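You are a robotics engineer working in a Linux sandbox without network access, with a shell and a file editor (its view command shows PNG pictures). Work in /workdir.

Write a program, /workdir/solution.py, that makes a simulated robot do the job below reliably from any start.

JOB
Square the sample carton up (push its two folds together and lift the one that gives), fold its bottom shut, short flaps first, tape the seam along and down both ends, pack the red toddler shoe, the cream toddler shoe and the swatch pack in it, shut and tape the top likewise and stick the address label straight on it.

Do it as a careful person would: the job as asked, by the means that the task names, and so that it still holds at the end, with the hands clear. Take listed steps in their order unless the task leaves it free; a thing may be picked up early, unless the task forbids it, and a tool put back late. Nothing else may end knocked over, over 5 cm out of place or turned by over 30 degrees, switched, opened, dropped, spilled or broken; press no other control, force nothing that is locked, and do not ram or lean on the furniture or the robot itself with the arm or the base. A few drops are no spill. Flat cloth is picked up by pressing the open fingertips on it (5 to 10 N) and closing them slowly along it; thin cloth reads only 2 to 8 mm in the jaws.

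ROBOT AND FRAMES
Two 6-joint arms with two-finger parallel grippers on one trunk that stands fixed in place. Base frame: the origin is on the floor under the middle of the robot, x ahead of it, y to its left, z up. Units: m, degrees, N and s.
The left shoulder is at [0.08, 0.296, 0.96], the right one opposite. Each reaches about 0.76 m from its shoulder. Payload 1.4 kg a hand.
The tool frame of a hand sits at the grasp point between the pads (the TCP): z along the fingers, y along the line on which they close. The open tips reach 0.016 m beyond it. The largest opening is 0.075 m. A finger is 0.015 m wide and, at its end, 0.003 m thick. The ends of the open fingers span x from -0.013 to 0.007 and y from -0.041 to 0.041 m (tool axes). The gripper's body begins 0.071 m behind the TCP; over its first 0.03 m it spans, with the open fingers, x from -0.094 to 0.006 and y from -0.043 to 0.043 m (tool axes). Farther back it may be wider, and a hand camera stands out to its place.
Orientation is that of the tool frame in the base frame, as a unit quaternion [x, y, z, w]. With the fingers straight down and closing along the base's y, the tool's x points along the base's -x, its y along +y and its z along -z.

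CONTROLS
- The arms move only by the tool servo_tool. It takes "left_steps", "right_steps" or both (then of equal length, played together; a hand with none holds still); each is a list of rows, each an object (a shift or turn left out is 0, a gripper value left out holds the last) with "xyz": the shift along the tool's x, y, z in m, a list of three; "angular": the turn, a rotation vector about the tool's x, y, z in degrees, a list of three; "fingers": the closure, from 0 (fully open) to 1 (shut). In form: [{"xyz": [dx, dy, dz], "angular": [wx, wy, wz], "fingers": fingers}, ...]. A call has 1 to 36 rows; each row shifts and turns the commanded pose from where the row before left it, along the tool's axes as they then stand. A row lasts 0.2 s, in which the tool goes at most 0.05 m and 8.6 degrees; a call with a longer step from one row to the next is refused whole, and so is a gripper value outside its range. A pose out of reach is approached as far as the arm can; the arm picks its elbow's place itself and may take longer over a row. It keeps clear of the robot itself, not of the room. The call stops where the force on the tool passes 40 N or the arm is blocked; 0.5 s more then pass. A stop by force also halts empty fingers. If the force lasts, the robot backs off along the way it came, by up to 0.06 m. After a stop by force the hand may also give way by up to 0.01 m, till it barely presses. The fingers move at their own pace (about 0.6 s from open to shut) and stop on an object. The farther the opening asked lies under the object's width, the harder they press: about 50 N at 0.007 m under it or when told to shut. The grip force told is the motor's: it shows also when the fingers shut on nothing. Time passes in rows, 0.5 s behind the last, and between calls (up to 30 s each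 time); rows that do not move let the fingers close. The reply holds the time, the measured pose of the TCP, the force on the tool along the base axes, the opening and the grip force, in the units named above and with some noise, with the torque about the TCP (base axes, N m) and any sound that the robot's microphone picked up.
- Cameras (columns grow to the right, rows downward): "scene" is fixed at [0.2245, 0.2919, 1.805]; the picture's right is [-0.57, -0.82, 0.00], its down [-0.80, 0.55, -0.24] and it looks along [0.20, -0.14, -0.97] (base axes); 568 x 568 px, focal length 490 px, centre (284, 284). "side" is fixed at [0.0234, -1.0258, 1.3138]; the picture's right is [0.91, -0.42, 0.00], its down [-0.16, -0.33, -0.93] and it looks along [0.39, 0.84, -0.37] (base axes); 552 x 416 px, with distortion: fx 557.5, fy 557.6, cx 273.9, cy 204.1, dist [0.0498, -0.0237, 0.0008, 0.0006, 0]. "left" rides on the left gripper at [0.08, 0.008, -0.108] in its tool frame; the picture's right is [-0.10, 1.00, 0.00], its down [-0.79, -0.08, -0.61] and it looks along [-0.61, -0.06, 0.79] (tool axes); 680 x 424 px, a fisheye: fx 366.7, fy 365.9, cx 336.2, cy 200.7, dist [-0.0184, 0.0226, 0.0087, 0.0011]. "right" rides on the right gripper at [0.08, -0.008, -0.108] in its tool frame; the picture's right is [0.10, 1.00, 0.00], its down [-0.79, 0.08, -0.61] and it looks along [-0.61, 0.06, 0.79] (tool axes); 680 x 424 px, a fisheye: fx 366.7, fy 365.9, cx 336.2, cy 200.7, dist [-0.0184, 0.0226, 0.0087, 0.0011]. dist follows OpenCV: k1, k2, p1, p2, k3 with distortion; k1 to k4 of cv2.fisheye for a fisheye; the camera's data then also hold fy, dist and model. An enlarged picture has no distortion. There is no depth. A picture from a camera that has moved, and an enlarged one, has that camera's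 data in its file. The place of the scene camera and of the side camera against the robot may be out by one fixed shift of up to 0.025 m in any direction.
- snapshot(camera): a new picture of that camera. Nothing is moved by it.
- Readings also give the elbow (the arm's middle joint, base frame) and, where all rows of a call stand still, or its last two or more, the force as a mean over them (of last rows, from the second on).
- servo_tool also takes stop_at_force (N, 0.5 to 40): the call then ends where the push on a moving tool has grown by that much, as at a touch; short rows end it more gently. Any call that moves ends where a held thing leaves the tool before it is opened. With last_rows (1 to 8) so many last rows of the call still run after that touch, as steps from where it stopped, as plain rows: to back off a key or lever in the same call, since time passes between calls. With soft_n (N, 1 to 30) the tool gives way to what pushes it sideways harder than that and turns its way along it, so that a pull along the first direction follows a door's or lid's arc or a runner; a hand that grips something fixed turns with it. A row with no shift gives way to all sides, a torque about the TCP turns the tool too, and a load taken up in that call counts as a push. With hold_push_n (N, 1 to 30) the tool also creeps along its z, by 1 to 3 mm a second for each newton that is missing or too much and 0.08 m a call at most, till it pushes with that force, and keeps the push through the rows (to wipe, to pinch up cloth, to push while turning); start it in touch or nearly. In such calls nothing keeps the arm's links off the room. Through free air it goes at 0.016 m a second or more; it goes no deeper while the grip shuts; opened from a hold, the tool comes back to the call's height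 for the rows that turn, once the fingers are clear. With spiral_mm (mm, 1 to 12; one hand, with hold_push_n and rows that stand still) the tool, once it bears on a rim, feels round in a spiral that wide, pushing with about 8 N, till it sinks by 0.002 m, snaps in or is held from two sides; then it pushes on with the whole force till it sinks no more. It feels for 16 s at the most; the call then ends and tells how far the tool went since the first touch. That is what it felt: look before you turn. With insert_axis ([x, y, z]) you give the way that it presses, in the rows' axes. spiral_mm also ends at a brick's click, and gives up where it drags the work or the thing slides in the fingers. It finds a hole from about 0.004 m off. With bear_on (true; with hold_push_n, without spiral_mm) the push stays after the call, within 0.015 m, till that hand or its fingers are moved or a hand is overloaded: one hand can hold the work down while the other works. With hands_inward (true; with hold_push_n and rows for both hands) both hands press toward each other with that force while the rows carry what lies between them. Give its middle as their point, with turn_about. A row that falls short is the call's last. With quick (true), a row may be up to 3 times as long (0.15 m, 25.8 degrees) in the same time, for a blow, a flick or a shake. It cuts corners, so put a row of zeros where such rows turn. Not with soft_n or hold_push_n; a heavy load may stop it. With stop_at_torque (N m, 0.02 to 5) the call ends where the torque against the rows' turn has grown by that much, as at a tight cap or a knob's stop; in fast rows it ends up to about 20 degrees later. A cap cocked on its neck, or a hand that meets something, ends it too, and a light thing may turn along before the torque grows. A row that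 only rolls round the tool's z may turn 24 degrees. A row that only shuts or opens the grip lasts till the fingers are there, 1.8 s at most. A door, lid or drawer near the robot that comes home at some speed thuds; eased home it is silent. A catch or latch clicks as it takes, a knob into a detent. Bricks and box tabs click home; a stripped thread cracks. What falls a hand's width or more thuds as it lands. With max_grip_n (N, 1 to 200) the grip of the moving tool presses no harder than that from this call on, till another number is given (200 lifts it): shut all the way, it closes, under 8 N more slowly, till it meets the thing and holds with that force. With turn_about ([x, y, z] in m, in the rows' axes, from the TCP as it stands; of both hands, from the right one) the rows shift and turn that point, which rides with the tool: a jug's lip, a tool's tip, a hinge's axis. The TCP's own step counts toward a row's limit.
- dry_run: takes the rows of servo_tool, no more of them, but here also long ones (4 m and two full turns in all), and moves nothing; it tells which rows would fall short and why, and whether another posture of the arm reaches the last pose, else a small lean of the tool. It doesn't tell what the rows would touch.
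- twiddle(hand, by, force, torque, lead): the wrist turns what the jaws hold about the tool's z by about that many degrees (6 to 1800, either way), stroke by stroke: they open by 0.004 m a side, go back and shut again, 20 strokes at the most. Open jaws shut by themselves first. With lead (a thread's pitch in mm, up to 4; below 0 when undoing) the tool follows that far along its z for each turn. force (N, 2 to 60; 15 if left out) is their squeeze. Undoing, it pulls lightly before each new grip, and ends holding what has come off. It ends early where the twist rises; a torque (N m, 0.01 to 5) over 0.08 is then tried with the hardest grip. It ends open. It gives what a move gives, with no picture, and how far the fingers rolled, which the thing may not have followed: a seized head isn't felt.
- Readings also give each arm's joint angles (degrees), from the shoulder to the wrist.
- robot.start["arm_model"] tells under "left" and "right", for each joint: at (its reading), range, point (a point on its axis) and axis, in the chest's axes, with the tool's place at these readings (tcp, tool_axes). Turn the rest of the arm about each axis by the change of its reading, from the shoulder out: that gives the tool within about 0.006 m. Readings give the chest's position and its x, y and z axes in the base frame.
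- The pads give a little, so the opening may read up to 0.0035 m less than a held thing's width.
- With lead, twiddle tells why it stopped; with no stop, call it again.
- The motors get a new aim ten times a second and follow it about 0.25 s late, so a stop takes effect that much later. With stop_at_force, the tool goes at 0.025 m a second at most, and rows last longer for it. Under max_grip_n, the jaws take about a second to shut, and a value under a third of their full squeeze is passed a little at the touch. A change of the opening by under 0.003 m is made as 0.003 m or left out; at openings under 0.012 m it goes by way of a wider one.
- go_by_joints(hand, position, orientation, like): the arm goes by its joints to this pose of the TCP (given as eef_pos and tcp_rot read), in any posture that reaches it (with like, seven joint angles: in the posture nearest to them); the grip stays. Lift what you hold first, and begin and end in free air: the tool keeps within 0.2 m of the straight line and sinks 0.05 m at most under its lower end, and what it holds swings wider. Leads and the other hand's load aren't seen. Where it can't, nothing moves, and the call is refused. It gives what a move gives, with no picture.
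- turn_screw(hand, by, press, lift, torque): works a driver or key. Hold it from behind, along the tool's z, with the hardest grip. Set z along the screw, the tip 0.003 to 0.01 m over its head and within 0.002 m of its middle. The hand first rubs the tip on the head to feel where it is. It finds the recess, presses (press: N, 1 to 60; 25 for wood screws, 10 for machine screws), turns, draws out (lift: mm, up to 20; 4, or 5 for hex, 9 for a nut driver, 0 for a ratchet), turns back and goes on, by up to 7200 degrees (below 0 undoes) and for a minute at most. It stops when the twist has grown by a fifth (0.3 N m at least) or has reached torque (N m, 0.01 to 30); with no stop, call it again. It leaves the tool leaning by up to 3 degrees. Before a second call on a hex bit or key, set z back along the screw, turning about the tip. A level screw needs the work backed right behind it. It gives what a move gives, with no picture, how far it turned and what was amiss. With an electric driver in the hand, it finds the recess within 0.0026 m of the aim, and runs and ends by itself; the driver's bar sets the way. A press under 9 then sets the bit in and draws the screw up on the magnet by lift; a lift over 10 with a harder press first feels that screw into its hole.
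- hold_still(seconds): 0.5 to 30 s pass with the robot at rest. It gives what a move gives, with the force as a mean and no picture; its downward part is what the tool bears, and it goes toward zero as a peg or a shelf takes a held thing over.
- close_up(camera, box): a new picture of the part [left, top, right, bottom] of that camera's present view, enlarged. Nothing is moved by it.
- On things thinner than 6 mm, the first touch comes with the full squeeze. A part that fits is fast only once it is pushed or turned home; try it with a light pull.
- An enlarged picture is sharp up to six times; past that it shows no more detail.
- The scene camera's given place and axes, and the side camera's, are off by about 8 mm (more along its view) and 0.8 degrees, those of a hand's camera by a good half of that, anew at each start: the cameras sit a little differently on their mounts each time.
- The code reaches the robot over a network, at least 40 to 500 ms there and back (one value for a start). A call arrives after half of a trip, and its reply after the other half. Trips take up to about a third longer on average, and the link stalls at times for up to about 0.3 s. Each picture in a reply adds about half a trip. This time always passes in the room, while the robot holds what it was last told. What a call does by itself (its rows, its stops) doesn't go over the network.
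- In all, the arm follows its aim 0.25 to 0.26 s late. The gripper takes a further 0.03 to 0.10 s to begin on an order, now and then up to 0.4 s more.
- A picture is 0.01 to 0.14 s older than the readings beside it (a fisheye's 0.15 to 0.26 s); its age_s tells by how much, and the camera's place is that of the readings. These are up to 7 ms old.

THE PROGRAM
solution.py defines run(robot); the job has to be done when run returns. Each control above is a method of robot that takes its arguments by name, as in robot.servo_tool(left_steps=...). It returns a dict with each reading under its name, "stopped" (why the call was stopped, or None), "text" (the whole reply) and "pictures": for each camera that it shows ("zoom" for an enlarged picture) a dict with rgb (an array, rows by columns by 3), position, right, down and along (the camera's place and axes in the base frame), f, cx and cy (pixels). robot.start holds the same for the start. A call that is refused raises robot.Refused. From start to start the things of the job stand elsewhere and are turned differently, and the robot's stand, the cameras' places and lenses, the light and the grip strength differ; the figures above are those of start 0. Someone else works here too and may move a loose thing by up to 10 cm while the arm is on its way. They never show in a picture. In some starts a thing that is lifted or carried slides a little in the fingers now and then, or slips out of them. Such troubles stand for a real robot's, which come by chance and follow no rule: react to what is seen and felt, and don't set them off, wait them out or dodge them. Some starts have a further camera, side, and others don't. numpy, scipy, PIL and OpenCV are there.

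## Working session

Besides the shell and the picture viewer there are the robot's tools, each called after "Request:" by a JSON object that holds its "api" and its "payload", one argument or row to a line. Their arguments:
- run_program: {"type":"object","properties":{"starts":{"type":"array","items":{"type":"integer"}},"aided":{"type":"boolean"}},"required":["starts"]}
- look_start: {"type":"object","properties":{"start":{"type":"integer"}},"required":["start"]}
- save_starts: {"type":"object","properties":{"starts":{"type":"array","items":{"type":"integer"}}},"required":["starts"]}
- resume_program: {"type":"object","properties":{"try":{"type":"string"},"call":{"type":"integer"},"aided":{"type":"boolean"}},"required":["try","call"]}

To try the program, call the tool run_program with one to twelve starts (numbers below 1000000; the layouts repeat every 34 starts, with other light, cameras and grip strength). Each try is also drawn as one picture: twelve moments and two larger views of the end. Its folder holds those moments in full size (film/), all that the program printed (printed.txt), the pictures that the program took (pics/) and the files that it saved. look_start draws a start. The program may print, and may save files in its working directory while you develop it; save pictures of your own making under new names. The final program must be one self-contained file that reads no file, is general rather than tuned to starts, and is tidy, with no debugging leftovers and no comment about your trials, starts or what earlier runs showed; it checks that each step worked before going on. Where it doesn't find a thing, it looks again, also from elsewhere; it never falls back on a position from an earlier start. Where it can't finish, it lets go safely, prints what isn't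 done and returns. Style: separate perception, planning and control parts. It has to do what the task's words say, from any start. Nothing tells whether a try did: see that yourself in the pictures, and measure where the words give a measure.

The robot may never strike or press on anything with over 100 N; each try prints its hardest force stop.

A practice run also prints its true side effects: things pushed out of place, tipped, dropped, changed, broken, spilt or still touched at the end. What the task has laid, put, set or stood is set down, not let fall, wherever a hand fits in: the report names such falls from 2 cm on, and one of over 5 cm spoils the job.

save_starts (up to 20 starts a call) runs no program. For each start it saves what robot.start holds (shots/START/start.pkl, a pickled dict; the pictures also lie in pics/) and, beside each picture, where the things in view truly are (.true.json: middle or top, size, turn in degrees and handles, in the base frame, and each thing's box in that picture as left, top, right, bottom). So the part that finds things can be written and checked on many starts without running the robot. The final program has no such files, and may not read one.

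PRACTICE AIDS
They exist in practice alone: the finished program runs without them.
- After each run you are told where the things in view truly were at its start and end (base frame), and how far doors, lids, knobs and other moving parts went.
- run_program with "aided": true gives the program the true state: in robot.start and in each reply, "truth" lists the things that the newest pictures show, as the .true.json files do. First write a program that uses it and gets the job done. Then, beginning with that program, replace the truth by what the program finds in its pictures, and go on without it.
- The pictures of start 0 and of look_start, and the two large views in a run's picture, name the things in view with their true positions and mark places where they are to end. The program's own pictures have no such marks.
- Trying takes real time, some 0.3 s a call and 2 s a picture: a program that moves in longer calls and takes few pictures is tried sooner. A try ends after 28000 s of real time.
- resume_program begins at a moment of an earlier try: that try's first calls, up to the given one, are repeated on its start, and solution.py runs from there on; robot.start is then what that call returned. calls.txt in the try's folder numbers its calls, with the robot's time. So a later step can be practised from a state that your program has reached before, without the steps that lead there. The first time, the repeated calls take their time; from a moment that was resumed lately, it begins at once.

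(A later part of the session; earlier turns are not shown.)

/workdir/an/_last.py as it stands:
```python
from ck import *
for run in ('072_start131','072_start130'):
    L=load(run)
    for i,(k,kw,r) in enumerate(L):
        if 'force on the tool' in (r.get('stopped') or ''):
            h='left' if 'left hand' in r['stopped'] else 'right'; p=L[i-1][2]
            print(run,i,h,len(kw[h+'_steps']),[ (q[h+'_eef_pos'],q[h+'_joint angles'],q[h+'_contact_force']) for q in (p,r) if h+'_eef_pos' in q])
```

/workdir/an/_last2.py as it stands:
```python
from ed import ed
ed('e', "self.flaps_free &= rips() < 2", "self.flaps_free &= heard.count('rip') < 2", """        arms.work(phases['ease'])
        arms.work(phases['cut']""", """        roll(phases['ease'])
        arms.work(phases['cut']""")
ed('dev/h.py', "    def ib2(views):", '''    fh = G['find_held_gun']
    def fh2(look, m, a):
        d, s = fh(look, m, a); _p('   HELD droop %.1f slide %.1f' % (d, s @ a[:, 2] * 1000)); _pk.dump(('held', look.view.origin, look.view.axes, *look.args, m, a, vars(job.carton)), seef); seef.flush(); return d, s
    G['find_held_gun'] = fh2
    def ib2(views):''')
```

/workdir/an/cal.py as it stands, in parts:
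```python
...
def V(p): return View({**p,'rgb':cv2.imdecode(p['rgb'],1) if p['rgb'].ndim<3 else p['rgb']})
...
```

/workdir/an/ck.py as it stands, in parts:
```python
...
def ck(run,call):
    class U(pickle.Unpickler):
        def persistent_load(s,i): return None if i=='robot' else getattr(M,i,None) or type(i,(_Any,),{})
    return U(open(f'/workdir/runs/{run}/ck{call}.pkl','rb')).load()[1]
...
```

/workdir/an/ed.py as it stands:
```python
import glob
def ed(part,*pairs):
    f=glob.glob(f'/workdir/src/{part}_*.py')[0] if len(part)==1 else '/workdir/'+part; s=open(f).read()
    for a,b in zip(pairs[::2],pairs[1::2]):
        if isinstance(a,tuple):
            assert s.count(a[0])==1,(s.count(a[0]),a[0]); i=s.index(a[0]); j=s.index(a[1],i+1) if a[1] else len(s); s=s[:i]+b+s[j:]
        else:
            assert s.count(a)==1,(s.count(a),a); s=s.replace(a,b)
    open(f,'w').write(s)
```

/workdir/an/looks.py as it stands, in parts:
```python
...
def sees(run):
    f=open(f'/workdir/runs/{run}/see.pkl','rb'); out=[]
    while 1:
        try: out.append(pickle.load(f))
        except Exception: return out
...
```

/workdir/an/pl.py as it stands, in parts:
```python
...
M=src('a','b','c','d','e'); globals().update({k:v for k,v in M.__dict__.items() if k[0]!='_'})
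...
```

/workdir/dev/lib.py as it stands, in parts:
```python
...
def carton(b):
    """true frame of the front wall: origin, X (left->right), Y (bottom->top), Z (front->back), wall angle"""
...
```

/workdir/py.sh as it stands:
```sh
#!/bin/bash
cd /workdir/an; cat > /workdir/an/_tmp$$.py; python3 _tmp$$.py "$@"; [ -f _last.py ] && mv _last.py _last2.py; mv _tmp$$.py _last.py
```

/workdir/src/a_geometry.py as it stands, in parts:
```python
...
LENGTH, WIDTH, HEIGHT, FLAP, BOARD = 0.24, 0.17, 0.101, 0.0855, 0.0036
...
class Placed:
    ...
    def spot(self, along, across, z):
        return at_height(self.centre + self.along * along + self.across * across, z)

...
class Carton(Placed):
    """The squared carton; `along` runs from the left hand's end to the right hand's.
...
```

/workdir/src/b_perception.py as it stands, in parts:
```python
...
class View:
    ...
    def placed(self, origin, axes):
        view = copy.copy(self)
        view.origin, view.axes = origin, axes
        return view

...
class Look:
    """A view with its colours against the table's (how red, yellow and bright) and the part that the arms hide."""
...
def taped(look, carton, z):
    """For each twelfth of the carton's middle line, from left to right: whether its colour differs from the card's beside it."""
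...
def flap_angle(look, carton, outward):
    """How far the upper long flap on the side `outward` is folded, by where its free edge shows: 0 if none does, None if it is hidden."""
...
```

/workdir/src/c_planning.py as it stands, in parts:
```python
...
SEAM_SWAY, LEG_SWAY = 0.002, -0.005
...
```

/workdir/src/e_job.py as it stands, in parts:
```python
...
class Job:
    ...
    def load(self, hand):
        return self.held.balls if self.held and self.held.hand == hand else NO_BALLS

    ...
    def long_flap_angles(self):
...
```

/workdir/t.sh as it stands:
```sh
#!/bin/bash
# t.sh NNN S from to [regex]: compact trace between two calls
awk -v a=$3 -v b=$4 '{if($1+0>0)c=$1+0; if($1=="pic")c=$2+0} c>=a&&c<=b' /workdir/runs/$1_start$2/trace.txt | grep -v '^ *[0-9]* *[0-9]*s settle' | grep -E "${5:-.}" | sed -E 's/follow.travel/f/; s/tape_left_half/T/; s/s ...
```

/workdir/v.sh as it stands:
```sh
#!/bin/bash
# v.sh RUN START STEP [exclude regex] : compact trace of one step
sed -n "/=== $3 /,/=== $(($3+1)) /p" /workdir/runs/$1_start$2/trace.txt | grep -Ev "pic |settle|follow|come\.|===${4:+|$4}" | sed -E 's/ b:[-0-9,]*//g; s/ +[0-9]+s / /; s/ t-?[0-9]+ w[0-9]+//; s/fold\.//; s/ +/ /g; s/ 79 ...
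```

```bash
cd /workdir && cat > an/ends2.py <<'E'
from ends import *
def slides(d):
    return [(float(l.split()[2]),float(l.split()[4])) for l in open(d+'/trace.txt') if 'HELD' in l]
if __name__=='__main__':
    from multiprocessing import Pool
    D=[d for r in sys.argv[1:] for d in sorted(glob.glob('../runs/%s_start*'%r))]
    for d,S in zip(D,Pool(2).map(one,D)):
        for s,h in zip(S,slides(d)):
            c=s['calls']; f=lambda i,k:'%4d'%c[i][2][k] if len(c)>i and c[i][2] is not None else '   -'
            print(s['run'],'%4.1f %5.1f'%h,'| lat',*[f(i,1) for i in range(4)],'| run',*[f(i,0) for i in range(4)],'| lag run',*['%3d'%x[1][0] for x in c[1:4]],'lat',*['%3d'%x[1][1] for x in c[1:4]],'| rips',''.join(str(x[4])+'s'*x[5] for x in c[:4]),''.join(str(x[4])+'s'*x[5] for x in c[4:]),'| leg lat',f(6,1),f(len(c)-2,1),'z',f(5,2),f(len(c)-2,2),s.get('msg','')[:18])
E
cd an && python3 ends2.py 072
```

```text
72:124  4.5   8.0 | lat   -3   -6   -8   -5 | run  -27  -25   35  109 | lag run  -3   0  -2 lat   4   7   7 | rips 0122 01010100 | leg lat   -5   -6 z  -15  -60 
72:124  5.0  11.5 | lat   -7  -11  -14  -13 | run  -27  -25   36  107 | lag run  -2   0  -1 lat   1   6   8 | rips 0100s 0101100 | leg lat   -7  -11 z  -10  -58 the tape does not 
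72:124  8.5  11.0 | lat    0   -2   -7   -4 | run  -26  -26   32  112 | lag run  -3   1   0 lat   1   7   8 | rips 0122 0101100 | leg lat    0   -4 z  -11  -60 -
72:124  6.0  11.0 | lat   -1   -4   -6   -1 | run  -26  -26   27  110 | lag run  -2   6   8 lat   2   8   6 | rips 0122 010102s10 | leg lat   -1   -4 z  -18  -68 
72:124  5.0   5.5 | lat    0   -1   -5    1 | run  -26  -26   30  112 | lag run  -2   5   4 lat   2   8   5 | rips 0122 011011s0 | leg lat    1   -1 z  -13  -64 -
72:125  2.5  15.5 | lat    3    3    0    3 | run  -27  -28   31  103 | lag run  -2   1   3 lat   2   7  10 | rips 0122 01010100 | leg lat    4    4 z  -17  -67 
72:125  1.5  15.5 | lat    0    0   -4    0 | run  -29  -28   31  103 | lag run  -2   0   2 lat   1   5   9 | rips 0122 01010100 | leg lat    1   -2 z  -17  -66 -
72:125  5.0  15.5 | lat   -3   -4   -4   -1 | run  -27  -27   27  103 | lag run  -2   6   8 lat   3   6   8 | rips 0122 0101011s0 | leg lat   -1   -4 z  -18  -62 
72:125  5.0  15.0 | lat   -3   -6   -7   -1 | run  -28  -28   25  102 | lag run  -1   7   9 lat   3   9  10 | rips 0122 011102s10 | leg lat   -3   -4 z  -20  -66 what the fingers h
72:126  7.0   5.5 | lat   -2   -7   -8   -4 | run  -23  -26   27  104 | lag run  -3   6   6 lat   2   8  10 | rips 0122 010010000 | leg lat    0   -1 z  -29  -86 
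72:126  0.5   3.0 | lat   -7   -7   -8   -6 | run  -24  -26   28  104 | lag run  -3   5   6 lat   2   7  10 | rips 0122 01010100 | leg lat   -1   -2 z  -16  -63 
72:126  4.5   5.0 | lat   -7   -8  -12   -5 | run  -25  -26   24  105 | lag run  -3   9   9 lat   2  10  11 | rips 0111s 01110100 | leg lat   -3   -5 z  -25  -67 the tape does not 
72:126  5.0   6.0 | lat   -4   -5   -8   -2 | run  -31  -30   24  100 | lag run  -1   5   8 lat   3  10  11 | rips 0122 01110100 | leg lat    0   -1 z  -25  -68 -
72:126  4.0   5.0 | lat    2    0    0    3 | run  -28  -28   25  105 | lag run   0   7   7 lat   4   8   8 | rips 0122 0101011s0 | leg lat    4    4 z  -19  -63 
72:126  4.0   2.5 | lat    2    1    0    4 | run  -25  -26   26  103 | lag run  -3   6   8 lat   2   8   9 | rips 0122 011111s10 | leg lat    5    5 z  -28  -67 -
72:127 -0.5  -1.0 | lat    3    3    1    4 | run  -18  -18   39  114 | lag run  -1   3   2 lat   5   9  10 | rips 0122 010s00 | leg lat  -22   11 z   15   -6 
72:127  0.0  -0.5 | lat    5    6    2    7 | run  -20  -19   40  112 | lag run  -1   1   1 lat   4  10   8 | rips 0122 0110100 | leg lat    5   -4 z  -17  -93 
72:127  0.5  -1.0 | lat    0   -1    2    3 | run  -24  -21   41  113 | lag run   2   0   0 lat   9  10  10 | rips 0122 0101100 | leg lat    4   -2 z  -11  -71 -
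72:127 -0.5  -3.5 | lat    5    2   -3    2 | run  -19  -18   35  107 | lag run  -2   3   5 lat   3  10   9 | rips 0122 010011s110 | leg lat    2    0 z  -26  -93 
72:127  0.5  -3.0 | lat    0   -1    0    2 | run  -23  -23   33  111 | lag run   0   5   5 lat   7   9   9 | rips 0122 0101011s0 | leg lat    3    0 z  -19  -67 
72:127  0.5  -4.0 | lat    2    0   -4    2 | run  -24  -23   32  107 | lag run   0   6   7 lat   5  11  11 | rips 0122 0101011s0 | leg lat    1   -1 z  -19  -60 -
72:128  6.0 -16.0 | lat    3    0   -3    0 | run  -19  -13   50  112 | lag run  -5  -6  -2 lat   3   8  11 | rips 0122 0110100 | leg lat    0    0 z  -14  -63 
72:128  2.0   1.5 | lat    5    0    0    3 | run  -24  -22   38  110 | lag run  -2   0   0 lat   5   6   9 | rips 0122 0101100 | leg lat    4    0 z  -11  -56 -
72:128 -1.0   2.5 | lat    7    6    0    8 | run  -21  -19   31  109 | lag run  -2   6   4 lat   3   8   5 | rips 0122 0101011s0 | leg lat    0    0 z  -14  -68 
72:128 -3.5   5.5 | lat    4    7    2    8 | run  -26  -28   25  100 | lag run   0   4   6 lat   1   7   6 | rips 0122 010111s10 | leg lat    6    5 z  -19  -82 -
72:129 -1.5   0.0 | lat    6    6    1    4 | run  -20  -21   39  111 | lag run  -3  -1  -4 lat   1   5   5 | rips 0122 0110100 | leg lat    3    1 z  -15  -61 
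72:129 -1.5   0.0 | lat    0    1   -5   -1 | run  -19  -21   37  110 | lag run  -5   0  -1 lat  -1   4   6 | rips 0122 0110100 | leg lat    0   -4 z  -13  -60 -
72:129  1.5   2.5 | lat    1   -3    1    3 | run  -21  -22   33  108 | lag run  -3   4   5 lat   4   4   4 | rips 0122 0111011s0 | leg lat    0    1 z  -20  -65 
72:129  1.0   1.0 | lat    1   -1    2    2 | run  -20  -20   36  110 | lag run  -4   3   3 lat   3   3   3 | rips 0122 010111s0 | leg lat    0   -1 z   -9  -56 -
72:130  4.5   5.5 | lat   -2   -4   -8   -2 | run  -22  -24   26  107 | lag run   1  12  16 lat   5  14  14 | rips 0122 01111000 | leg lat   -1   -2 z  -27  -71 
72:130  5.0   4.0 | lat   -3   -3   -7   -1 | run  -16  -20   30  109 | lag run   0  11  14 lat   5  13  12 | rips 0122 01111000 | leg lat   -2   -2 z  -21  -69 what the fingers h
72:130  3.0   1.0 | lat    2    1   -4    1 | run  -20  -22   31  112 | lag run   0   9   8 lat   3  11   9 | rips 0122 0101011s0 | leg lat    1    0 z  -19  -62 stopped in row 5 (
72:130  4.5   0.0 | lat    5    4    0    2 | run  -20  -22   32  110 | lag run   5   9  11 lat   2   7   7 | rips 0122 0101011s0 | leg lat    0    0 z  -19  -60 -
72:132 -1.5  -6.0 | lat    5    2   -3    2 | run  -15  -18   32  107 | lag run   0   7  11 lat   3  12  13 | rips 0112 01111000 | leg lat    5    2 z  -22  -66 
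72:132 -1.5  -2.0 | lat   -3   -3  -13   -8 | run  -24  -25   25  102 | lag run   2   8  12 lat   2  11  12 | rips 0111s 11110100 | leg lat   -5   -7 z  -22  -64 the tape does not 
72:132 -1.5  -5.5 | lat    3    3   -3    4 | run  -18  -18   31  110 | lag run   0   8  10 lat   3  11  10 | rips 0122 01111000 | leg lat    2    1 z  -24  -67 -
72:133  0.0   0.5 | lat    6    3    0    2 | run  -20  -19   43  107 | lag run  -2  -2   3 lat   2   6   8 | rips 0122 0101100 | leg lat    1    1 z   -9  -59 
72:133  2.5   8.5 | lat   -5   -9  -13   -7 | run  -28  -25   34  107 | lag run   0   2   4 lat   3   8  10 | rips 0112s 00s000 | leg lat  -46    1 z   17   -8 
72:133 -2.0   7.0 | lat   -1    0   -5    0 | run  -24  -24   34  105 | lag run  -1   1   4 lat   2   6   7 | rips 0122 0110100 | leg lat    0   -4 z  -19  -79 -
72:133 -1.0  -3.5 | lat    6    4    2    4 | run  -16  -16   38  111 | lag run  -1   3   6 lat   4   7   9 | rips 0112 010011s010 | leg lat    1    5 z  -25  -93 
72:133  1.0  -1.5 | lat    5    2    0    5 | run  -21  -19   35  110 | lag run  -2   6   9 lat   4  10   9 | rips 0122 011102s10 | leg lat    1    2 z  -25  -73 
72:133  0.5  -1.5 | lat    3   -1   -3    4 | run  -21  -20   34  110 | lag run  -2   6   8 lat   4   9   9 | rips 0122 011111s10 | leg lat    0   -1 z  -24  -77 -
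72:134  4.0  12.0 | lat   -5   -7   -8   -7 | run  -35  -36   25  100 | lag run   2   4   5 lat   2   6   7 | rips 0122 1101100 | leg lat    0  -10 z  -12  -63 
72:134  4.5   8.0 | lat   -8  -12  -11   -9 | run  -30  -31   32  106 | lag run   2   1   2 lat   4   6   7 | rips 0112 01010000 | leg lat   -8  -12 z   -9  -71 
72:134  0.5   8.5 | lat  -13  -11  -10   -9 | run  -29  -28   33  105 | lag run   0   1   3 lat   4   5   7 | rips 011s2 00s000 | leg lat  -51   -2 z   17   -1 
72:134  0.5   9.0 | lat  -12   -9  -12   -9 | run  -29  -31   29  106 | lag run   2   4   3 lat   2   4   5 | rips 0122 0101100 | leg lat   -8  -13 z  -16  -61 -
72:134  6.5  11.0 | lat   -6  -10  -15  -11 | run  -26  -29   23  101 | lag run   0  10  15 lat   2  10  13 | rips 0100s 000111s100 | leg lat  -11  -11 z  -25  -76 
72:134  1.0  12.0 | lat  -12  -12  -16  -13 | run  -25  -28   20  101 | lag run   0  13  18 lat   4  13  17 | rips 0010s 010011s100 | leg lat  -11  -13 z  -29  -81 
72:134  1.5  12.5 | lat  -11  -11  -16  -14 | run  -26  -28   22   97 | lag run  -1  10  17 lat   3  12  16 | rips 0000 00000000 | leg lat  -12  -12 z  -22  -66 the tape does not 
```

```bash
cd /workdir && sed -n 1,322p src/b_perception.py
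```

```text
# ======================================================================================================
# PERCEPTION
# ======================================================================================================

BOX_EDGES = [(a, a + bit) for a in range(8) for bit in (1, 2, 4) if not a & bit]


class View:
    """A picture with its camera."""

    def __init__(self, picture):
        self.rgb = np.asarray(picture['rgb'], np.uint8)
        self.origin = np.array(picture['position'], float)
        self.axes = np.column_stack([picture['right'], picture['down'], picture['along']])
        self.focus = np.array([picture['f'], picture.get('fy', picture['f'])], float)
        self.middle = np.array([picture['cx'], picture['cy']], float) - 0.5
        self.fisheye = picture['dist'] if picture.get('model') == 'fisheye' else None

    def placed(self, origin, axes):
        view = copy.copy(self)
        view.origin, view.axes = origin, axes
        return view

    def project(self, points):
        local = (np.asarray(points) - self.origin) @ self.axes
        if self.fisheye is None:
            return self.middle + self.focus * local[..., :2] / local[..., 2:]
        radius = np.linalg.norm(local[..., :2], axis=-1, keepdims=True) + 1e-9
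        angle = np.arctan2(radius, local[..., 2:]).clip(0, 1.4)
        angle = angle * np.polyval([*self.fisheye[::-1], 1], angle ** 2)
        return self.middle + self.focus * local[..., :2] * angle / radius

    def on_level(self, pixels, z):
        """Where the rays through pixels of an undistorted picture meet the level z."""
        flat = (np.asarray(pixels, float) - self.middle) / self.focus
        rays = np.concatenate([flat, np.ones_like(flat[..., :1])], -1) @ self.axes.T
        return self.origin + rays * (z - self.origin[2]) / rays[..., 2:]

    def pixel_size(self, point):
        return np.linalg.norm(point - self.origin, axis=-1) / self.focus[0]

    def shows(self, pixels):
        return ((pixels > 3) & (pixels < np.array(self.rgb.shape[1::-1]) - 4)).all(-1)

    def silhouette(self, boxes):
        image = np.zeros(self.rgb.shape[:2], np.uint8)
        for box in boxes:
            points = self.project(box.corners() if self.fisheye is None else edge_points([box]))
            cv2.fillConvexPoly(image, cv2.convexHull(np.round(points * 16).astype(np.int32)), 1, shift=4)
        return image > 0


def edge_points(boxes, count=10):
    """Points along the boxes' edges, leaving out the very short ones."""
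    ends = np.array([box.corners() for box in boxes])[:, BOX_EDGES].reshape(-1, 2, 3)
    ends = ends[np.linalg.norm(ends[:, 0] - ends[:, 1], axis=1) > 0.012]
    share = ((np.arange(count) + 0.5) / count)[:, None]
    return (ends[:, :1] * (1 - share) + ends[:, 1:] * share).reshape(-1, 3)


def disc(radius):
    return cv2.getStructuringElement(cv2.MORPH_ELLIPSE, (2 * max(1, round(radius)) + 1,) * 2)


def morph(mask, operation, radius):
    return cv2.morphologyEx(mask.astype(np.uint8), operation, disc(radius)) > 0


def blobs(mask):
    """The connected parts of a mask with their holes filled, largest first."""
    contours = cv2.findContours(mask.astype(np.uint8), cv2.RETR_EXTERNAL, cv2.CHAIN_APPROX_NONE)[0]
    for contour in sorted(contours, key=cv2.contourArea, reverse=True):
        yield cv2.drawContours(np.zeros(mask.shape, np.uint8), [contour], 0, 1, -1) > 0


def filled(mask):
    contours = cv2.findContours(mask.astype(np.uint8), cv2.RETR_EXTERNAL, cv2.CHAIN_APPROX_NONE)[0]
    return cv2.drawContours(np.zeros(mask.shape, np.uint8), contours, -1, 1, -1) > 0


def hull(mask):
    corners = cv2.convexHull(np.argwhere(mask)[:, ::-1].astype(np.int32))
    return cv2.fillConvexPoly(np.zeros(mask.shape, np.uint8), corners, 1) > 0


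def signed_distance(mask):
    inside, outside = (cv2.distanceTransform(part.astype(np.uint8), cv2.DIST_L2, 5) for part in (mask, ~mask))
    return np.where(mask, 0.5 - inside, outside - 0.5).clip(-1000, 1000).astype(float)


def sample(image, pixels):
    return map_coordinates(image, np.moveaxis(pixels[..., ::-1], -1, 0), order=1, mode='nearest')


def outline_of(view, boxes):
    """Which of the boxes' edge points lie on their outline in the view."""
    pixels = view.project(edge_points(boxes))
    silhouette = filled(morph(view.silhouette(boxes), cv2.MORPH_CLOSE, 0.005 / view.pixel_size(boxes[0].centre)))
    return view.shows(pixels) & (sample(signed_distance(silhouette), pixels) > -1.3)


def table_white(view):
    """The table's colour in a view."""
    spots = np.stack(np.meshgrid(np.arange(0.3, 0.68, 0.01), np.arange(-0.5, 0.55, 0.01), [TABLE]), -1).reshape(-1, 3)
    pixels = view.project(spots)
    columns, rows = pixels[view.shows(pixels)].astype(int).T
    colours = view.rgb[rows, columns].astype(float)
    if len(colours) < 50:
        raise Trouble('the table is not in view')
    blue = colours[:, 2]
    low, high = np.percentile(blue[blue >= 0.68 * np.percentile(blue, 98)], (45, 80))
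    return np.median(colours[(blue >= low) & (blue <= high)], axis=0)


class Look:
    """A view with its colours against the table's (how red, yellow and bright) and the part that the arms hide."""

    def __init__(self, view, white, balls=()):
        self.view = view
        self.pixel = (view.origin[2] - TABLE - 0.05) / view.focus[0]
        level = (cv2.GaussianBlur(view.rgb.astype(np.float32), (0, 0), 0.7) + 2) / (white + 2)
        self.red = np.log(level[..., 0] / level[..., 1])
        self.yellow = np.log(level[..., 1] / level[..., 2])
        self.bright = level[..., 1]
        warm = self.red + self.yellow
        self.brown = (warm > 0.27) & (self.red > 0.3 * self.yellow) & (self.red < 1.5 * self.yellow) & (self.bright > 0.045)
        self.card = self.brown & (warm < 0.85) & (self.bright > 0.2)
        self.reddish = (self.red > 0.35) & (self.yellow < 0.35 * self.red)
        self.blue = (self.yellow < -0.2) & (self.red < 0.05)
        self.dark = (self.bright < 0.45) & (np.abs(self.red) + np.abs(self.yellow) < 0.3) | (self.bright < 0.1)
        hidden = np.zeros(self.red.shape, np.uint8)
        for ball in balls:
            centre = np.clip(view.project(ball[:3]), -1e5, 1e5).astype(int)
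            cv2.circle(hidden, tuple(centre.tolist()), int((ball[3] + 0.012) / view.pixel_size(ball[:3])), 1, -1)
        self.hidden = hidden > 0

    def patches(self, mask, z, least=0.0):
        """Each connected part of a mask, with the rectangle that it covers on the level z: (part, place, length, width)."""
        for part in blobs(mask):
            contour = max(cv2.findContours(part.astype(np.uint8), cv2.RETR_EXTERNAL, cv2.CHAIN_APPROX_NONE)[0], key=len)
            points = self.view.on_level(contour[:, 0], z)[:, :2].astype(np.float32)
            if cv2.contourArea(points) < least:
                return
            centre, size, angle = cv2.minAreaRect(points * 1000)
            place = Placed(np.array([centre[0] / 1000, centre[1] / 1000, z]), angle + 90 * (size[1] > size[0]))
            yield part, place, max(size) / 1000, min(size) / 1000

    def clean(self, mask, specks=0.0, gaps=0.0):
        """A mask without specks and gaps up to these radii."""
        if specks:
            mask = morph(mask, cv2.MORPH_OPEN, specks / self.pixel)
        return morph(mask, cv2.MORPH_CLOSE, gaps / self.pixel) if gaps else mask

    def at(self, image, points):
        return sample(image.astype(float), self.view.project(np.array(points)))

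    def fit(self, mask, model, count, reach=0.012):
        """Fits the outline of model(x), a list of boxes, to a mask; gives x and the share of the outline that agrees."""
        distance, x = signed_distance(mask), np.zeros(count + 1)
        size = self.view.pixel_size(model(x)[0].centre)
        for scale in (reach, reach / 3, 0.0015):
            outline = outline_of(self.view, model(x))
            seen = outline & (self.at(self.hidden, edge_points(model(x))) < 0.5)
            if seen.sum() <= 0.45 * outline.sum():
                return x, 0.0

            def misfit(x):
                """The last of x is how many mm the mask spills over the outline."""
                return (self.at(distance, edge_points(model(x))[seen]) * size + x[-1] / 1000) / scale

            x = least_squares(lambda x: np.r_[misfit(x), 0.02 * x, x[-1] * 0.001 / scale], x, loss='cauchy', max_nfev=15, ftol=1e-3).x
        agrees = np.abs(misfit(x)) < 2.2
        slopes = np.array([misfit(x + step) - misfit(x - step) for step in np.eye(count + 1)[:2] * 2])[:, agrees] * 1.5 / 4
        return x, float(agrees.mean()) * (np.linalg.eigvalsh(slopes @ slopes.T)[0] > 3 and abs(x[-1]) < 7)


def nudged(thing, x):
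    """A thing shifted by x[0] and x[1] mm and turned by x[2] degrees."""
    return thing.moved(x[0] / 1000, x[1] / 1000, x[2])


def in_reach(place, farthest=0.78):
    return 0.15 < place.centre[0] < farthest and abs(place.centre[1]) < 0.68


def find_flat_carton(look):
    mask = look.clean(look.card, 0.002, 0.005)
    for _, place, length, width in look.patches(look.clean(mask, 0.02), TABLE + 0.01, 0.05):
        if abs(length - 2 * FlatCarton.HALF) < 0.04 and abs(width - HEIGHT - 2 * FLAP) < 0.04:
            def slot_brightness(flat):
                return min(look.at(look.bright, [flat.spot(along, across, TABLE + 0.012) for across in (-0.11, -0.08, 0.08, 0.11)]).mean()
                           for along in WIDTH - flat.HALF + np.arange(-0.02, 0.02, 0.001))

            flat = min((FlatCarton(place.centre, wrap(place.heading + half) - 90) for half in (90, 270)), key=slot_brightness)
            x, agreement = look.fit(mask, lambda x: nudged(flat, x).boxes(), 3)
            if agreement > 0.6:
                return nudged(flat, x)
    return None


def find_carton(look, *states, least=0.62, most_hidden=0.25):
    """The flat or squared carton, in that one of the states which fits best; their places need only be rough."""
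    colour = look.card if isinstance(states[0], FlatCarton) else look.brown
    walled_in = look.clean(filled(look.clean(colour, gaps=0.005)), 0.02)
    mask = look.clean(look.clean(colour | walled_in, gaps=0.001), 0.002, 0.005)
    mask = np.any([part for part, *_ in look.patches(mask, TABLE, 0.003)] or [mask], axis=0)
    bulk = next(blobs(look.clean(next(blobs(mask), mask), 0.03)), None)
    if bulk is None:
        return None

    def middle(image):
        return look.view.on_level(np.argwhere(image).mean(0)[::-1], TABLE + 0.1) if image.any() else ZERO

    def limp(state):
        return isinstance(state, Carton) and state.lower == OPEN and state.upper != SHUT

    def least_card(state):
        """A label may cover a part of the finished carton."""
        return 0.7 if isinstance(state, Carton) and state.lower == state.upper == SHUT else 0.88

    def fit(start):
        def varied(x):
            return replace(nudged(start, x), shear=start.shear + x[3]) if limp(start) else nudged(start, x)

        x, agreement = look.fit(mask, lambda x: varied(x).boxes(), 3 + limp(start))
        covered = look.view.silhouette(varied(x).boxes())
        likely = (agreement > least and look.hidden[filled(covered)].mean() < most_hidden
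                  and (mask | look.dark | look.reddish)[covered & ~look.hidden].mean() > least_card(start) and top_agrees(look, varied(x)))
        return agreement * likely, varied(x)

    def centred(state):
        return state.moved(*(middle(bulk) - middle(filled(look.view.silhouette(state.boxes()))))[:2])

    fits = [fit(state) for state in states]
    starts = [centred(state) for state in states]
    starts += [centred(replace(state, shear=shear)) for state in states if limp(state) for shear in (0, -25) if abs(shear - state.shear) > 12]
    for turned in (0, 15, -15, 35, -35, 60, -60, 90):
        if max(agreement for agreement, _ in fits) > (0.85 if abs(turned) < 30 else 0):
            break
        fits += [fit(start.moved(0, 0, turned)) for start in starts if abs(turned) < 40 or not (limp(start) and start.lying)]
    agreement, carton = max(fits, key=lambda found: found[0])
    return carton if agreement else None


def top_agrees(look, carton):
    """With one end shut, a lying carton has nearly the outline of a standing one; its top is plain, theirs taped or hollow."""
    if isinstance(carton, FlatCarton) or {carton.upper, carton.lower} != {OPEN, SHUT}:
        return True
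    z = TABLE + (WIDTH + 2 * BOARD if carton.lying else HEIGHT + FLAP)
    spots = [carton.spot(along, across, z) for along in np.linspace(-0.11, 0.11, 23) for across in np.linspace(-0.075, 0.04, 6)]
    darker, brighter = np.percentile(look.at(look.bright, spots)[look.at(look.hidden, spots) < 0.5], (15, 85))
    shaded, has_tape = darker < 0.45 * brighter, np.mean(taped(look, carton, z)) > 0.4
    if carton.lying:
        return not shaded and not has_tape
    return has_tape or carton.upper == OPEN


def taped(look, carton, z):
    """For each twelfth of the carton's middle line, from left to right: whether its colour differs from the card's beside it."""
    def colour(along, offsets):
        points = [carton.spot(along + step, offset, z) for step in (-0.003, 0, 0.003) for offset in offsets]
        return np.median([look.at(look.red, points), look.at(look.yellow, points)], axis=1)

    return [np.linalg.norm(colour(along, (-0.014, -0.008, 0.008, 0.014)) - colour(along, (-0.04, -0.034, 0.034, 0.04))) > 0.05
            for along in (np.arange(12) - 5.5) * LENGTH / 12]


def flap_angle(look, carton, outward):
    """How far the upper long flap on the side `outward` is folded, by where its free edge shows: 0 if none does, None if it is hidden."""
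    spread = np.linspace(-0.46, 0.46, 23)[:, None] * carton.along * LENGTH
    contrasts = {}
    for angle in range(14, 66):
        edge = carton.on_flap(outward, angle, FLAP)[0] + spread
        edge = edge[look.at(look.hidden, edge) < 0.5]
        if len(edge) < 12:
            return None
        sides = [look.at(look.bright, edge + outward * step) for step in (-0.002, 0.002)]
        contrasts[angle] = np.median(np.abs(np.log(sides[0] / sides[1])))
    return max(contrasts, key=contrasts.get) if max(contrasts.values()) > 0.15 else 0


def find_gun(look):
    """The handle is a bar of a brighter red than the shoe's; the head beside it tells which way round and which way up the gun lies."""
    scarlet = look.clean(look.reddish & (look.bright * np.exp(look.red) > 0.52), 0.002)
    red = look.clean(look.reddish & morph(scarlet, cv2.MORPH_DILATE, 0.003 / look.pixel), 0.002)
    for part, place, length, width in look.patches(red, TABLE + 0.035, 0.001):
        if 0.075 < length < 0.155 and width < 0.055 and in_reach(place, 0.9):
            gun = max(guns_with_handle(place, length), key=partial(head_likeness, look))
            x, agreement = look.fit(part, lambda x: nudged(gun, x).handle(), 3, reach=0.006)
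            covered = gun.cant == 180
            gun = gun if covered else nudged(gun, x)
            if head_likeness(look, gun) > 0.6 and (covered or agreement > 0.6):
                return gun
    return None


def guns_with_handle(place, length):
    """Guns in all their rests, whose handles have one end in common with this bar."""
    for way, skew, end, rest in itertools.product((0, 180), (0, -8, 8), (1, -1), Gun.RESTS):
        bar = place.moved(0, 0, way + skew)
        gun = Gun(bar.spot(end * length / 2, 0, TABLE), wrap(bar.heading), *rest)
        yield gun.moved(*(gun.centre - gun.point(Gun.HANDLE + AHEAD * end * 0.063))[:2])


def head_likeness(look, gun):
    """How well the picture agrees with the gun's head: a grey plate, a brown roll with a red hub, a roller, and nothing brown round it."""
    plain, facing = ~look.brown & ~look.reddish, np.sign(gun.frame[:, 2] @ (look.view.origin - gun.point(gun.ROLL)))
    parts = [(gun.wheel(gun.ROLL, 0.07, 0.042), plain), (gun.wheel(gun.ROLL, 0.05, 0.024), look.brown),
             (gun.wheel(gun.ROLL + UP * 0.025 * facing, 0.035, 0.001), look.reddish),
             (gun.wheel(gun.ROLLER, Gun.ROLLER_RADIUS, 0.025), look.brown | look.dark)]
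    parts.insert(1 if facing > 0 else 4, (gun.plate(), plain))
    free, shares, weights = ~look.hidden, [0], [1]
    for boxes, colour in parts[::-1]:
        shown = look.view.silhouette(boxes) & free
        free = free & ~shown
        if shown.any():
            shares.append(colour[shown].mean())
            weights.append(min(math.sqrt(shown.sum()) * look.pixel * 1000, 40) * (0.5 if colour is plain else 1))
    return np.average(shares, weights=weights) * (sum(weights) > 75)
```

```bash
cd /workdir && ./t.sh 072 134 505 520 | cut -c1-140; cat an/looks.py; cat an/ck.py; cat an/show.py
```

```text
505 release l[3 0 4] c[412 -94 792] h-119 t89 w90 b:-,89,90,90 t:90,90,90,90 
506 use_gun.RELEASE r[3 -3 -1] c[412 -94 792] h-119 t89 w90 b:-,89,-,90 t:89,89,89,89 
 pic 507 
 SEE carton 0.2s [409 -98] -119.9 err [-3 -4] -0.1 
 pic 508 
!! Trying again: the tape does not cover the seam.
509 draw_back.let_go.tape l[0 0 5] r[1 3 1] c[412 -94 792] h-119 t89 w90 b:89,89,-,- t:89,89,89,89 
510 f.aside l[-1 2 2] r[2 -1 3] t:-,89,-,- 
 pic 511 
 SEE carton 0.1s [409 -98] -119.8 
 pic 512 
 pic 513 
 pic 514 
 SEE carton 0.8s NONE 
515 f.aside l[-3 -1 -2] r[2 -1 -2] t:-,89,-,- 
 pic 516 
 SEE carton 0.2s [408 -96] -120.1 
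 PLAN strain 0.00
517 f.come l[-2 -1 2] c[412 -94 792] h-119 t89 w90 b:89,-,90,90 t:89,89,89,89 
518 come.push_flaps.fold l[2 -2 5] c[412 -94 792] h-119 t89 w90 b:89,-,90,90 t:89,89,89,89 
520 push_flaps.fold.PRESS l[30 -22 8]f18 c[412 -94 792] h-119 t89 w90 b:89,89,90,90 t:90,90,89,90 
!! Trying again: a flap does not go down.
"""all recorded looks of a finder"""
from cal import *
def sees(run):
    f=open(f'/workdir/runs/{run}/see.pkl','rb'); out=[]
    while 1:
        try: out.append(pickle.load(f))
        except Exception: return out
def looks(run,name):
    L=None
    for s in sees(run):
        if s[0]!=name: continue
        L=L or load(run); base=L[0][1].get('call',0) if isinstance(L,list) else 0
        try: r=L[s[5]]
        except Exception: continue
        p=r[2]['pictures']
        if 'zoom' in p: yield s,Look(V(p['zoom']).placed(s[1],s[2]),s[3],s[4])
from pl import *
import pickle
class _Any:
    def __init__(s,*a,**k): pass
def ck(run,call):
    class U(pickle.Unpickler):
        def persistent_load(s,i): return None if i=='robot' else getattr(M,i,None) or type(i,(_Any,),{})
    return U(open(f'/workdir/runs/{run}/ck{call}.pkl','rb')).load()[1]
BN=['tip']*2+['fing']*8+['palm']*6+['wr1','wr2','stalk','cam']+['motor','fend','f8','f6','f4','bulge','elb','u1','u2','u3','u4']
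def nearest(b,boxes):
    d=np.min([x.distance(b[:,:3])-b[:,3] for x in boxes],0); o={}
    for n,v in zip(BN,d): o[n]=min(o.get(n,999),round(v*1000))
    return {k:v for k,v in o.items() if v<25}
# show.py cols size RUN:call,call ... -> pics/a.png
from log import *
cols,size=int(sys.argv[1]),int(sys.argv[2]); ims=[]
for a in sys.argv[3:]:
    run,calls=a.split(':'); L=load(run); c0=L[0][1].get('call',0)
    for c in calls.split(','):
        im=pic(L[int(c)-c0])['rgb'].copy(); cv2.putText(im,f'{run[-3:]}:{c}',(5,25),0,.8,(255,255,0),2); ims.append(im)
h=max(i.shape[0]/i.shape[1] for i in ims)
ims=[np.pad(i,((0,int(i.shape[1]*h)-i.shape[0]+1),(0,0),(0,0))) for i in ims]
sheet(ims,cols,(size,int(size*h)))
```

```bash
cd /workdir && python3 an/show.py 2 500 072_start134:508,512 && ./py.sh <<'E'
from looks import *
from ck import ck
run='072_start134'; L=load(run); job=ck(run,421)
S=[s for s in sees(run) if s[0]=='carton']
s=[x for x in S if x[5]==511][0]
c=M.Carton(**s[7][1])
for n in (512,513):
    lk=M.Look(V(L[n][2]['pictures']['zoom']).placed(s[1],s[2]),s[3],s[4])
    print(n,[M.flap_angle(lk,c,w*c.across) for w in (-1,1)], M.taped(lk,c,c.top))
E
```

```text
512 [57, 22] [np.False_, np.False_, np.False_, np.False_, np.False_, np.False_, np.False_, np.True_, np.False_, np.False_, np.False_, np.False_]
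513 [57, 22] [np.False_, np.False_, np.False_, np.False_, np.False_, np.False_, np.False_, np.True_, np.False_, np.False_, np.False_, np.False_]
```

View /workdir/pics/a.png

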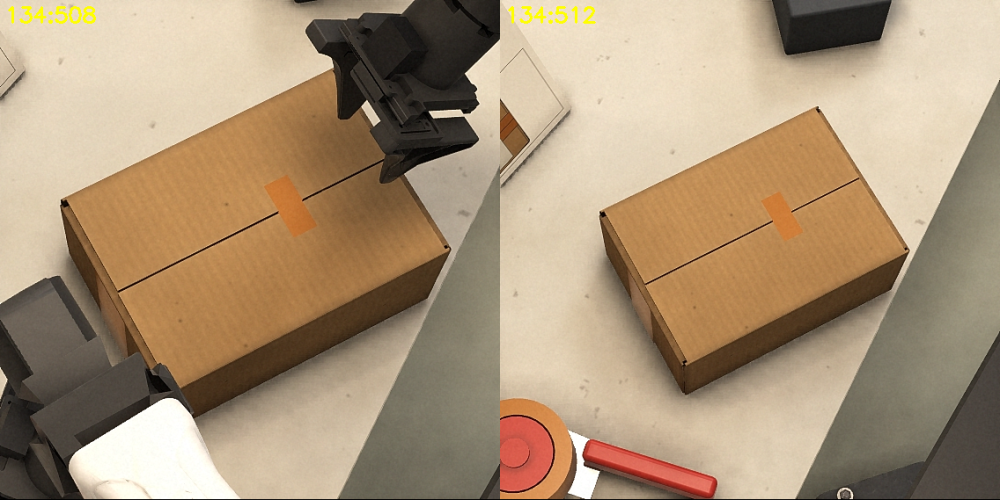

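```bash
cd /workdir && ./py.sh <<'E'
from ed import ed
ed('e',"""            if self.mishaps and self.flaps_free and any(self.long_flap_angles()):""","""            if self.mishaps and self.flaps_free:""",
"""self.flaps_free &= heard.count('rip') < 2""","""self.flaps_free &= 'rip' not in heard""")
ed('c',"SEAM_SWAY, LEG_SWAY = 0.002, -0.005\n","",
"""        point = carton.spot(-run, SEAM_SWAY if run < LENGTH / 2 else LEG_SWAY, carton.top + up)
""","""        against_drift = np.interp(run, (-0.02, 0.045, 0.117, 0.12), (0.004, 0.007, 0.003, -0.005))
        point = carton.spot(-run, against_drift, carton.top + up)
""")
ed('e',"            tilt += droop\n","            tilt += 0.8 * droop\n")
E
W=150 ./v.sh 072 123 1 | head -50; W=150 ./v.sh 072 131 1 | head -40
```

```text
 33 drag.PRESS l[1 -2 2]f3 r[4 1 -2]f3 c[422 -35 747] h-102 t:0,0,-,0 
 34 drag l[3 -9 2]f3 r[-1 -9 -3]f3 
 35 drag l[2 -12 2]f3 r[-1 -8 -3]f3 c[421 -47 747] h-104 
 36 drag l[0 -14 1]f3 r[-2 -8 -3]f3 c[420 -58 747] h-105 
 37 drag l[-1 -15 1]f3 r[-2 -7 -3]f3 c[419 -68 747] h-106 
 38 drag l[-1 -15 1]f3 r[-3 -7 -3]f3 c[417 -78 747] h-107 
 39 drag l[-2 -15 1]f3 r[-4 -7 -3]f3 c[415 -87 747] h-108 
 40 drag l[-2 -16 1]f3 r[-5 -7 -2]f3 
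 41 drag l[-3 -16 0]f3 r[-6 -7 -2]f3 
 42 drag l[-4 -16 0]f3 r[-7 -7 -3]f3 
 43 drag l[-2 -4 4] r[3 -2 0] 
 SEE carton 0.1s [410 -90] -108.2 
 PLAN strain 0.95
 50 square l[8 -3 2]f2 r[5 -2 0]f2 t:0,0,-,- 
 51 square l[6 -6 2]f6 r[0 -6 -1]f6 c[415 -88 747] h-108 
 52 square l[7 0 0]f10 r[-6 -1 -3]f10 c[418 -88 758] h-107 
 53 square l[7 7 -1]f25 r[-12 -6 -7]f25 c[420 -87 761] h-106 
 54 square l[0 -1 -3]f12 r[-7 6 8]f12 c[426 -80 784] h-108 t:0,-3,-,- 
 55 square l[-1 -1 -4]f12 r[-7 6 7]f12 c[426 -79 784] h-108 t:-1,-3,-,- 
 56 square l[-1 2 -4]f17 r[-7 4 6]f17 c[427 -79 784] h-108 
 57 square l[-1 6 -5]f23 r[-8 2 6]f23 
 58 square l[-9 -3 -1] r[1 0 0] c[423 -88 747] h-110 t:-1,0,-,0 
!! Trying again: the fold did not give.
 59 draw_back.let_go l[4 -3 9] r[-1 3 -2] c[423 -89 751] h-110 t:-1,0,-,- 
 SEE carton 0.4s [417 -92] -110.5 shear -85 
 PLAN strain 0.63
 66 square l[5 -2 2]f2 r[5 3 0]f2 
 67 square l[3 -6 2]f6 r[-3 -5 -1]f6 c[423 -90 751] h-110 t:-1,0,-,0 
 68 square l[4 0 0]f10 r[-11 -3 -6]f10 c[427 -88 764] h-109 
 69 square l[6 8 -2]f25 r[-20 -7 -13]f25 c[430 -88 768] h-108 
 70 square l[0 2 -5]f12 r[-14 -6 -7]f12 c[435 -75 796] h-110 t:-1,0,-,1 
 71 square l[0 2 -5]f12 r[-14 -6 -7]f12 
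 72 square l[-3 -5 -1] r[2 0 0] c[431 -65 805] h-112 t:-1,1,1,- 
 73 square l[-2 -3 -1] r[-5 -2 -2] 
 74 square.ERECT l[-7 -29 12]f1 r[0 10 -8]f1 c[421 -84 845] h-111 t:-1,18,0,0 
 75 square.BEAR r[0 10 -7]f3 
 76 square.YIELD l[-2 -3 5] c[425 -84 820] h-110 t:-1,5,-,0 
 77 square.OVERBEND r[3 8 -3]f1 c[468 77 775] h-105 t:0,2,0,-1 
 79 square.OVERBEND r[-5 -2 1]f1 c[467 76 774] h-106 
 80 square.OVERBEND.GO r[0 -1 -4] t:0,-,0,-1 
 SEE carton 0.6s [465 77] -105.9 err [-2 1] 0.2 shear -72 
!! Trying again: the carton is not square.
 82 draw_back.let_go l[0 2 -1] r[-3 0 1] 
 SEE carton 0.5s [460 75] -106.0 shear -67 
!! Trying again: the arms have no room for it.
 85 draw_back.let_go l[1 1 2] r[-1 -1 0] t:-,-,-,- 
 SEE carton 0.5s [461 75] -106.0 shear -67 
!! Trying again: the arms have no room for it.
 88 draw_back.let_go l[1 4 0] r[2 -1 2] 
 SEE carton 0.2s [461 75] -106.1 shear -67 
 36 drag.PRESS l[-1 0 -2]f3 r[2 -1 -1]f3 c[441 -135 748] h-77 t:0,0,0,0 
 37 drag l[-10 5 1]f3 r[-8 3 -3]f3 c[441 -134 747] h-77 
 38 drag l[-12 5 0]f3 r[-18 4 -3]f3 c[433 -130 747] h-75 
 39 drag l[-14 3 1]f3 r[-20 4 -3]f3 c[420 -125 747] h-75 
 40 drag l[-14 2 1]f3 r[-21 3 -4]f3 c[409 -121 747] h-75 
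 41 drag l[-14 1 0]f3 r[-21 3 -3]f3 c[398 -117 747] h-75 
 42 drag l[-13 0 1]f3 r[-20 3 -4]f3 c[388 -114 747] h-75 
 43 drag l[-12 0 1]f3 r[-21 3 -4]f3 c[387 -114 747] h-75 
 44 drag l[-10 -3 1]f3 r[-20 3 -4]f3 
 45 drag l[-6 -4 1]f3 r[-17 3 -3]f3 c[386 -114 747] h-75 
 46 drag l[-1 -3 5] r[0 2 2] 
 SEE carton 0.1s [393 -111] -75.4 
 PLAN strain 0.46
 52 square l[2 -2 1]f2 r[5 -1 0]f2 t:0,0,-,- 
 53 square l[0 2 0]f6 r[3 2 0]f6 c[389 -120 747] h-75 
 54 square l[0 2 0]f10 r[-1 -2 -2]f10 c[392 -119 758] h-74 
 55 square l[-1 7 -2]f25 r[0 -10 -8]f25 c[392 -118 761] h-74 
 56 square l[0 3 -1]f12 r[-6 -5 -6]f12 c[391 -106 789] h-73 
 57 square l[0 3 -1]f12 r[-6 -5 -6]f12 c[391 -106 790] h-73 
 58 square l[1 0 1] r[-1 4 -3] c[391 -116 770] h-74 
 59 square l[0 1 1] r[-3 -1 -2] 
 60 square.ERECT l[1 -4 2]f1 r[-1 -2 -5]f1 c[400 -141 835] h-71 t:0,0,0,0 
 61 square.BEAR r[-1 -2 -5]f3 c[400 -141 836] h-71 
 62 square.YIELD l[0 0 0] c[400 -142 828] h-71 
!! Trying again: stopped in row 4 (left hand): the force on the tool passed its limit at 40 N (the readings are from after the stop); the commanded po
 63 draw_back.let_go l[-1 2 4] r[0 1 1] c[416 -196 794] h-72 t:0,-,0,0 
 SEE carton 0.4s [422 -190] -72.7 err [6 6] -0.0 shear -50 
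!! Trying again: the arms have no room for it.
 66 draw_back.let_go l[-1 1 0] r[0 0 0] t:-,-,-,- 
 SEE carton 0.2s [422 -191] -72.7 err [6 6] -0.1 shear -50 
!! Trying again: the arms have no room for it.
 69 draw_back.let_go l[-1 0 1] r[0 0 0] 
 SEE carton 0.2s [422 -190] -72.8 err [6 6] -0.1 shear -50 
!! Trying again: the arms have no room for it.
 72 draw_back.let_go l[0 0 0] r[-1 0 0] 
 SEE carton 0.2s [422 -191] -72.7 err [6 6] -0.1 shear -50 
!! Trying again: the arms have no room for it.
 75 draw_back.let_go l[0 0 0] r[0 0 1] 
 SEE carton 0.2s [422 -190] -72.8 err [6 6] -0.1 shear -50 
TROUBLE the arms have no room for it
```

```bash
cd /workdir && for r in 072_start1{23,24,25,26,27,28,29,30,31,32,33,34} 064_start1{04,05,06,07,08,09,10,11,12}; do echo -n "$r: "; sed -n "/=== 1 /,/=== 2 /p" runs/$r/trace.txt | grep -E "square|PLAN" | grep -v '===\|!!\|come' | sed -E 's/.*PLAN strain/|P/; s/.*ERECT +(l\[[^]]*\]).* w([0-9]+) .*/E\2\1/; s/.* w([0-9]+) .*/\1/; s/^ .*/?/' | tr '\n' ' ' | cut -c1-200; echo; done; ./t.sh 072 123 53 58 | cut -c1-100;  ./t.sh 072 123 69 77 | cut -c1-100
```

```text
072_start123: |P 0.95 2 2 2 11 22 22 22 22 2 |P 0.63 4 4 13 16 37 37 44 43 E96l[-7 -29 12] 96 64 21 20 20 

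072_start124: |P 0.71 2 2 2 11 31 31 17 17 E83l[3 -11 9] 83 81 135 97 93 

072_start125: |P 0.40 2 2 2 11 31 31 17 17 E99l[0 -3 0] 100 95 135 99 93 

072_start126: |P 0.53 2 2 2 13 33 33 21 19 E99l[4 -4 4] 99 96 135 96 93 

072_start127: |P 0.11 2 2 2 11 31 31 16 16 E93l[-3 -7 5] 93 90 135 95 93 

072_start128: |P 0.36 2 2 2 11 32 32 17 17 E94l[-4 -5 3] 94 90 135 101 94 

072_start129: |P 0.31 2 2 2 2 2 2 2 2 2 |P 0.46 2 2 7 9 30 30 16 16 E90l[5 -8 5] 90 87 135 100 93 

072_start130: |P 0.61 2 2 2 14 32 32 18 18 E95l[-2 -5 1] 95 92 135 96 93 

072_start131: |P 0.46 2 2 2 12 32 32 17 17 E98l[1 -4 2] 99 95 

072_start132: |P 0.11 2 2 2 11 31 31 17 16 E93l[-5 -8 1] 93 90 135 94 93 

072_start133: |P 0.00 2 2 2 11 32 32 17 17 E96l[-3 -4 0] 96 92 135 103 94 

072_start134: |P 0.16 2 2 2 12 30 30 16 16 E91l[3 -10 7] 92 90 135 102 94 

064_start104: |P 0.11 2 2 2 11 31 31 17 17 E99l[-2 -3 0] 99 95 135 97 93 

064_start105: |P 0.55 2 2 2 11 32 32 16 16 E91l[-6 -9 3] 91 88 135 95 93 

064_start106: |P 0.32 2 2 2 12 32 32 16 16 E96l[3 -5 5] 96 93 135 96 93 

064_start107: |P 0.52 2 2 2 12 31 31 17 17 E96l[0 -4 4] 96 93 135 94 93 

064_start108: |P 0.24 2 2 2 12 33 33 17 17 E93l[1 -8 3] 93 90 135 101 94 

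064_start109: |P 0.08 2 2 2 10 31 31 17 17 E97l[-1 -5 0] 97 93 135 107 94 

064_start110: |P 0.47 2 2 2 11 33 33 17 16 E89l[3 -11 6] 89 85 135 96 93 

064_start111: |P 0.14 2 2 2 12 33 33 17 16 E93l[-8 -7 1] 93 89 135 103 94 

064_start112: |P 0.15 2 2 2 13 31 31 15 15 E90l[4 -10 5] 90 87 135 102 94 

53 square l[7 7 -1]f25 r[-12 -6 -7]f25 c[420 -87 761] h-106 t0 w11 
54 square l[0 -1 -3]f12 r[-7 6 8]f12 c[426 -80 784] h-108 t-2 w22 t:0,-3,-,- 
55 square l[-1 -1 -4]f12 r[-7 6 7]f12 c[426 -79 784] h-108 t-2 w22 t:-1,-3,-,- 
56 square l[-1 2 -4]f17 r[-7 4 6]f17 c[427 -79 784] h-108 t-2 w22 t:-1,-3,-,- 
57 square l[-1 6 -5]f23 r[-8 2 6]f23 c[427 -79 784] h-108 t-2 w22 t:-1,-3,-,- 
58 square l[-9 -3 -1] r[1 0 0] c[423 -88 747] h-110 t0 w2 
!! Trying again: the fold did not give.
69 square l[6 8 -2]f25 r[-20 -7 -13]f25 c[430 -88 768] h-108 t0 w16 
70 square l[0 2 -5]f12 r[-14 -6 -7]f12 c[435 -75 796] h-110 t0 w37 
71 square l[0 2 -5]f12 r[-14 -6 -7]f12 c[435 -75 796] h-110 t0 w37 
72 square l[-3 -5 -1] r[2 0 0] c[431 -65 805] h-112 t1 w44 
73 square l[-2 -3 -1] r[-5 -2 -2] c[431 -65 805] h-112 t0 w43 
74 square.ERECT l[-7 -29 12]f1 r[0 10 -8]f1 c[421 -84 845] h-111 t1 w96 t:-1,18,0,0 
75 square.BEAR r[0 10 -7]f3 c[421 -84 845] h-111 t1 w96 t:-1,18,0,0 
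76 square.YIELD l[-2 -3 5] c[425 -84 820] h-110 t0 w64 t:-1,5,-,0 
77 square.OVERBEND r[3 8 -3]f1 c[468 77 775] h-105 t0 w21 t:0,2,0,-1 
```

```bash
cd /workdir && grep -E "pic|SEE" runs/072_start123/trace.txt | sed -n 12,40p | tr -s ' ' | tr '\n' ';'; python3 an/show.py 2 520 072_start123:45,61
```

```text
 pic 24 close_up scene; SEE carton 0.1s [433 -50] -102.6 ; pic 25 snapshot scene; pic 26 close_up scene; pic 27 close_up scene; SEE gun [435 261] 18.8 err [-5 -3] -0.2 ; SEE label [531 -288] 160.4 err [-5 -1] 0.4 ; SEE red shoe [360 397] 19.6 err [-7 -5] 0.6 ; SEE cream shoe NONE ; pic 29 close_up scene; SEE cream shoe [373 569] 247.3 err [-7 -2] -0.7 ; SEE swatch pack [508 478] 26.0 err [-9 -5] -0.0 ; pic 45 close_up scene; SEE carton 0.1s [410 -90] -108.2 ; pic 61 close_up scene; SEE carton 0.4s [417 -92] -110.5 shear -85 ; pic 81 close_up scene; SEE carton 0.6s [465 77] -105.9 err [-2 1] 0.2 shear -72 ; pic 84 close_up scene; SEE carton 0.5s [460 75] -106.0 shear -67 ; pic 87 close_up scene; SEE carton 0.5s [461 75] -106.0 shear -67 ; pic 90 close_up scene; SEE carton 0.2s [461 75] -106.1 shear -67 ; pic 93 close_up scene; SEE carton 0.2s [461 75] -106.0 shear -67 ; pic 94 snapshot scene;
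```

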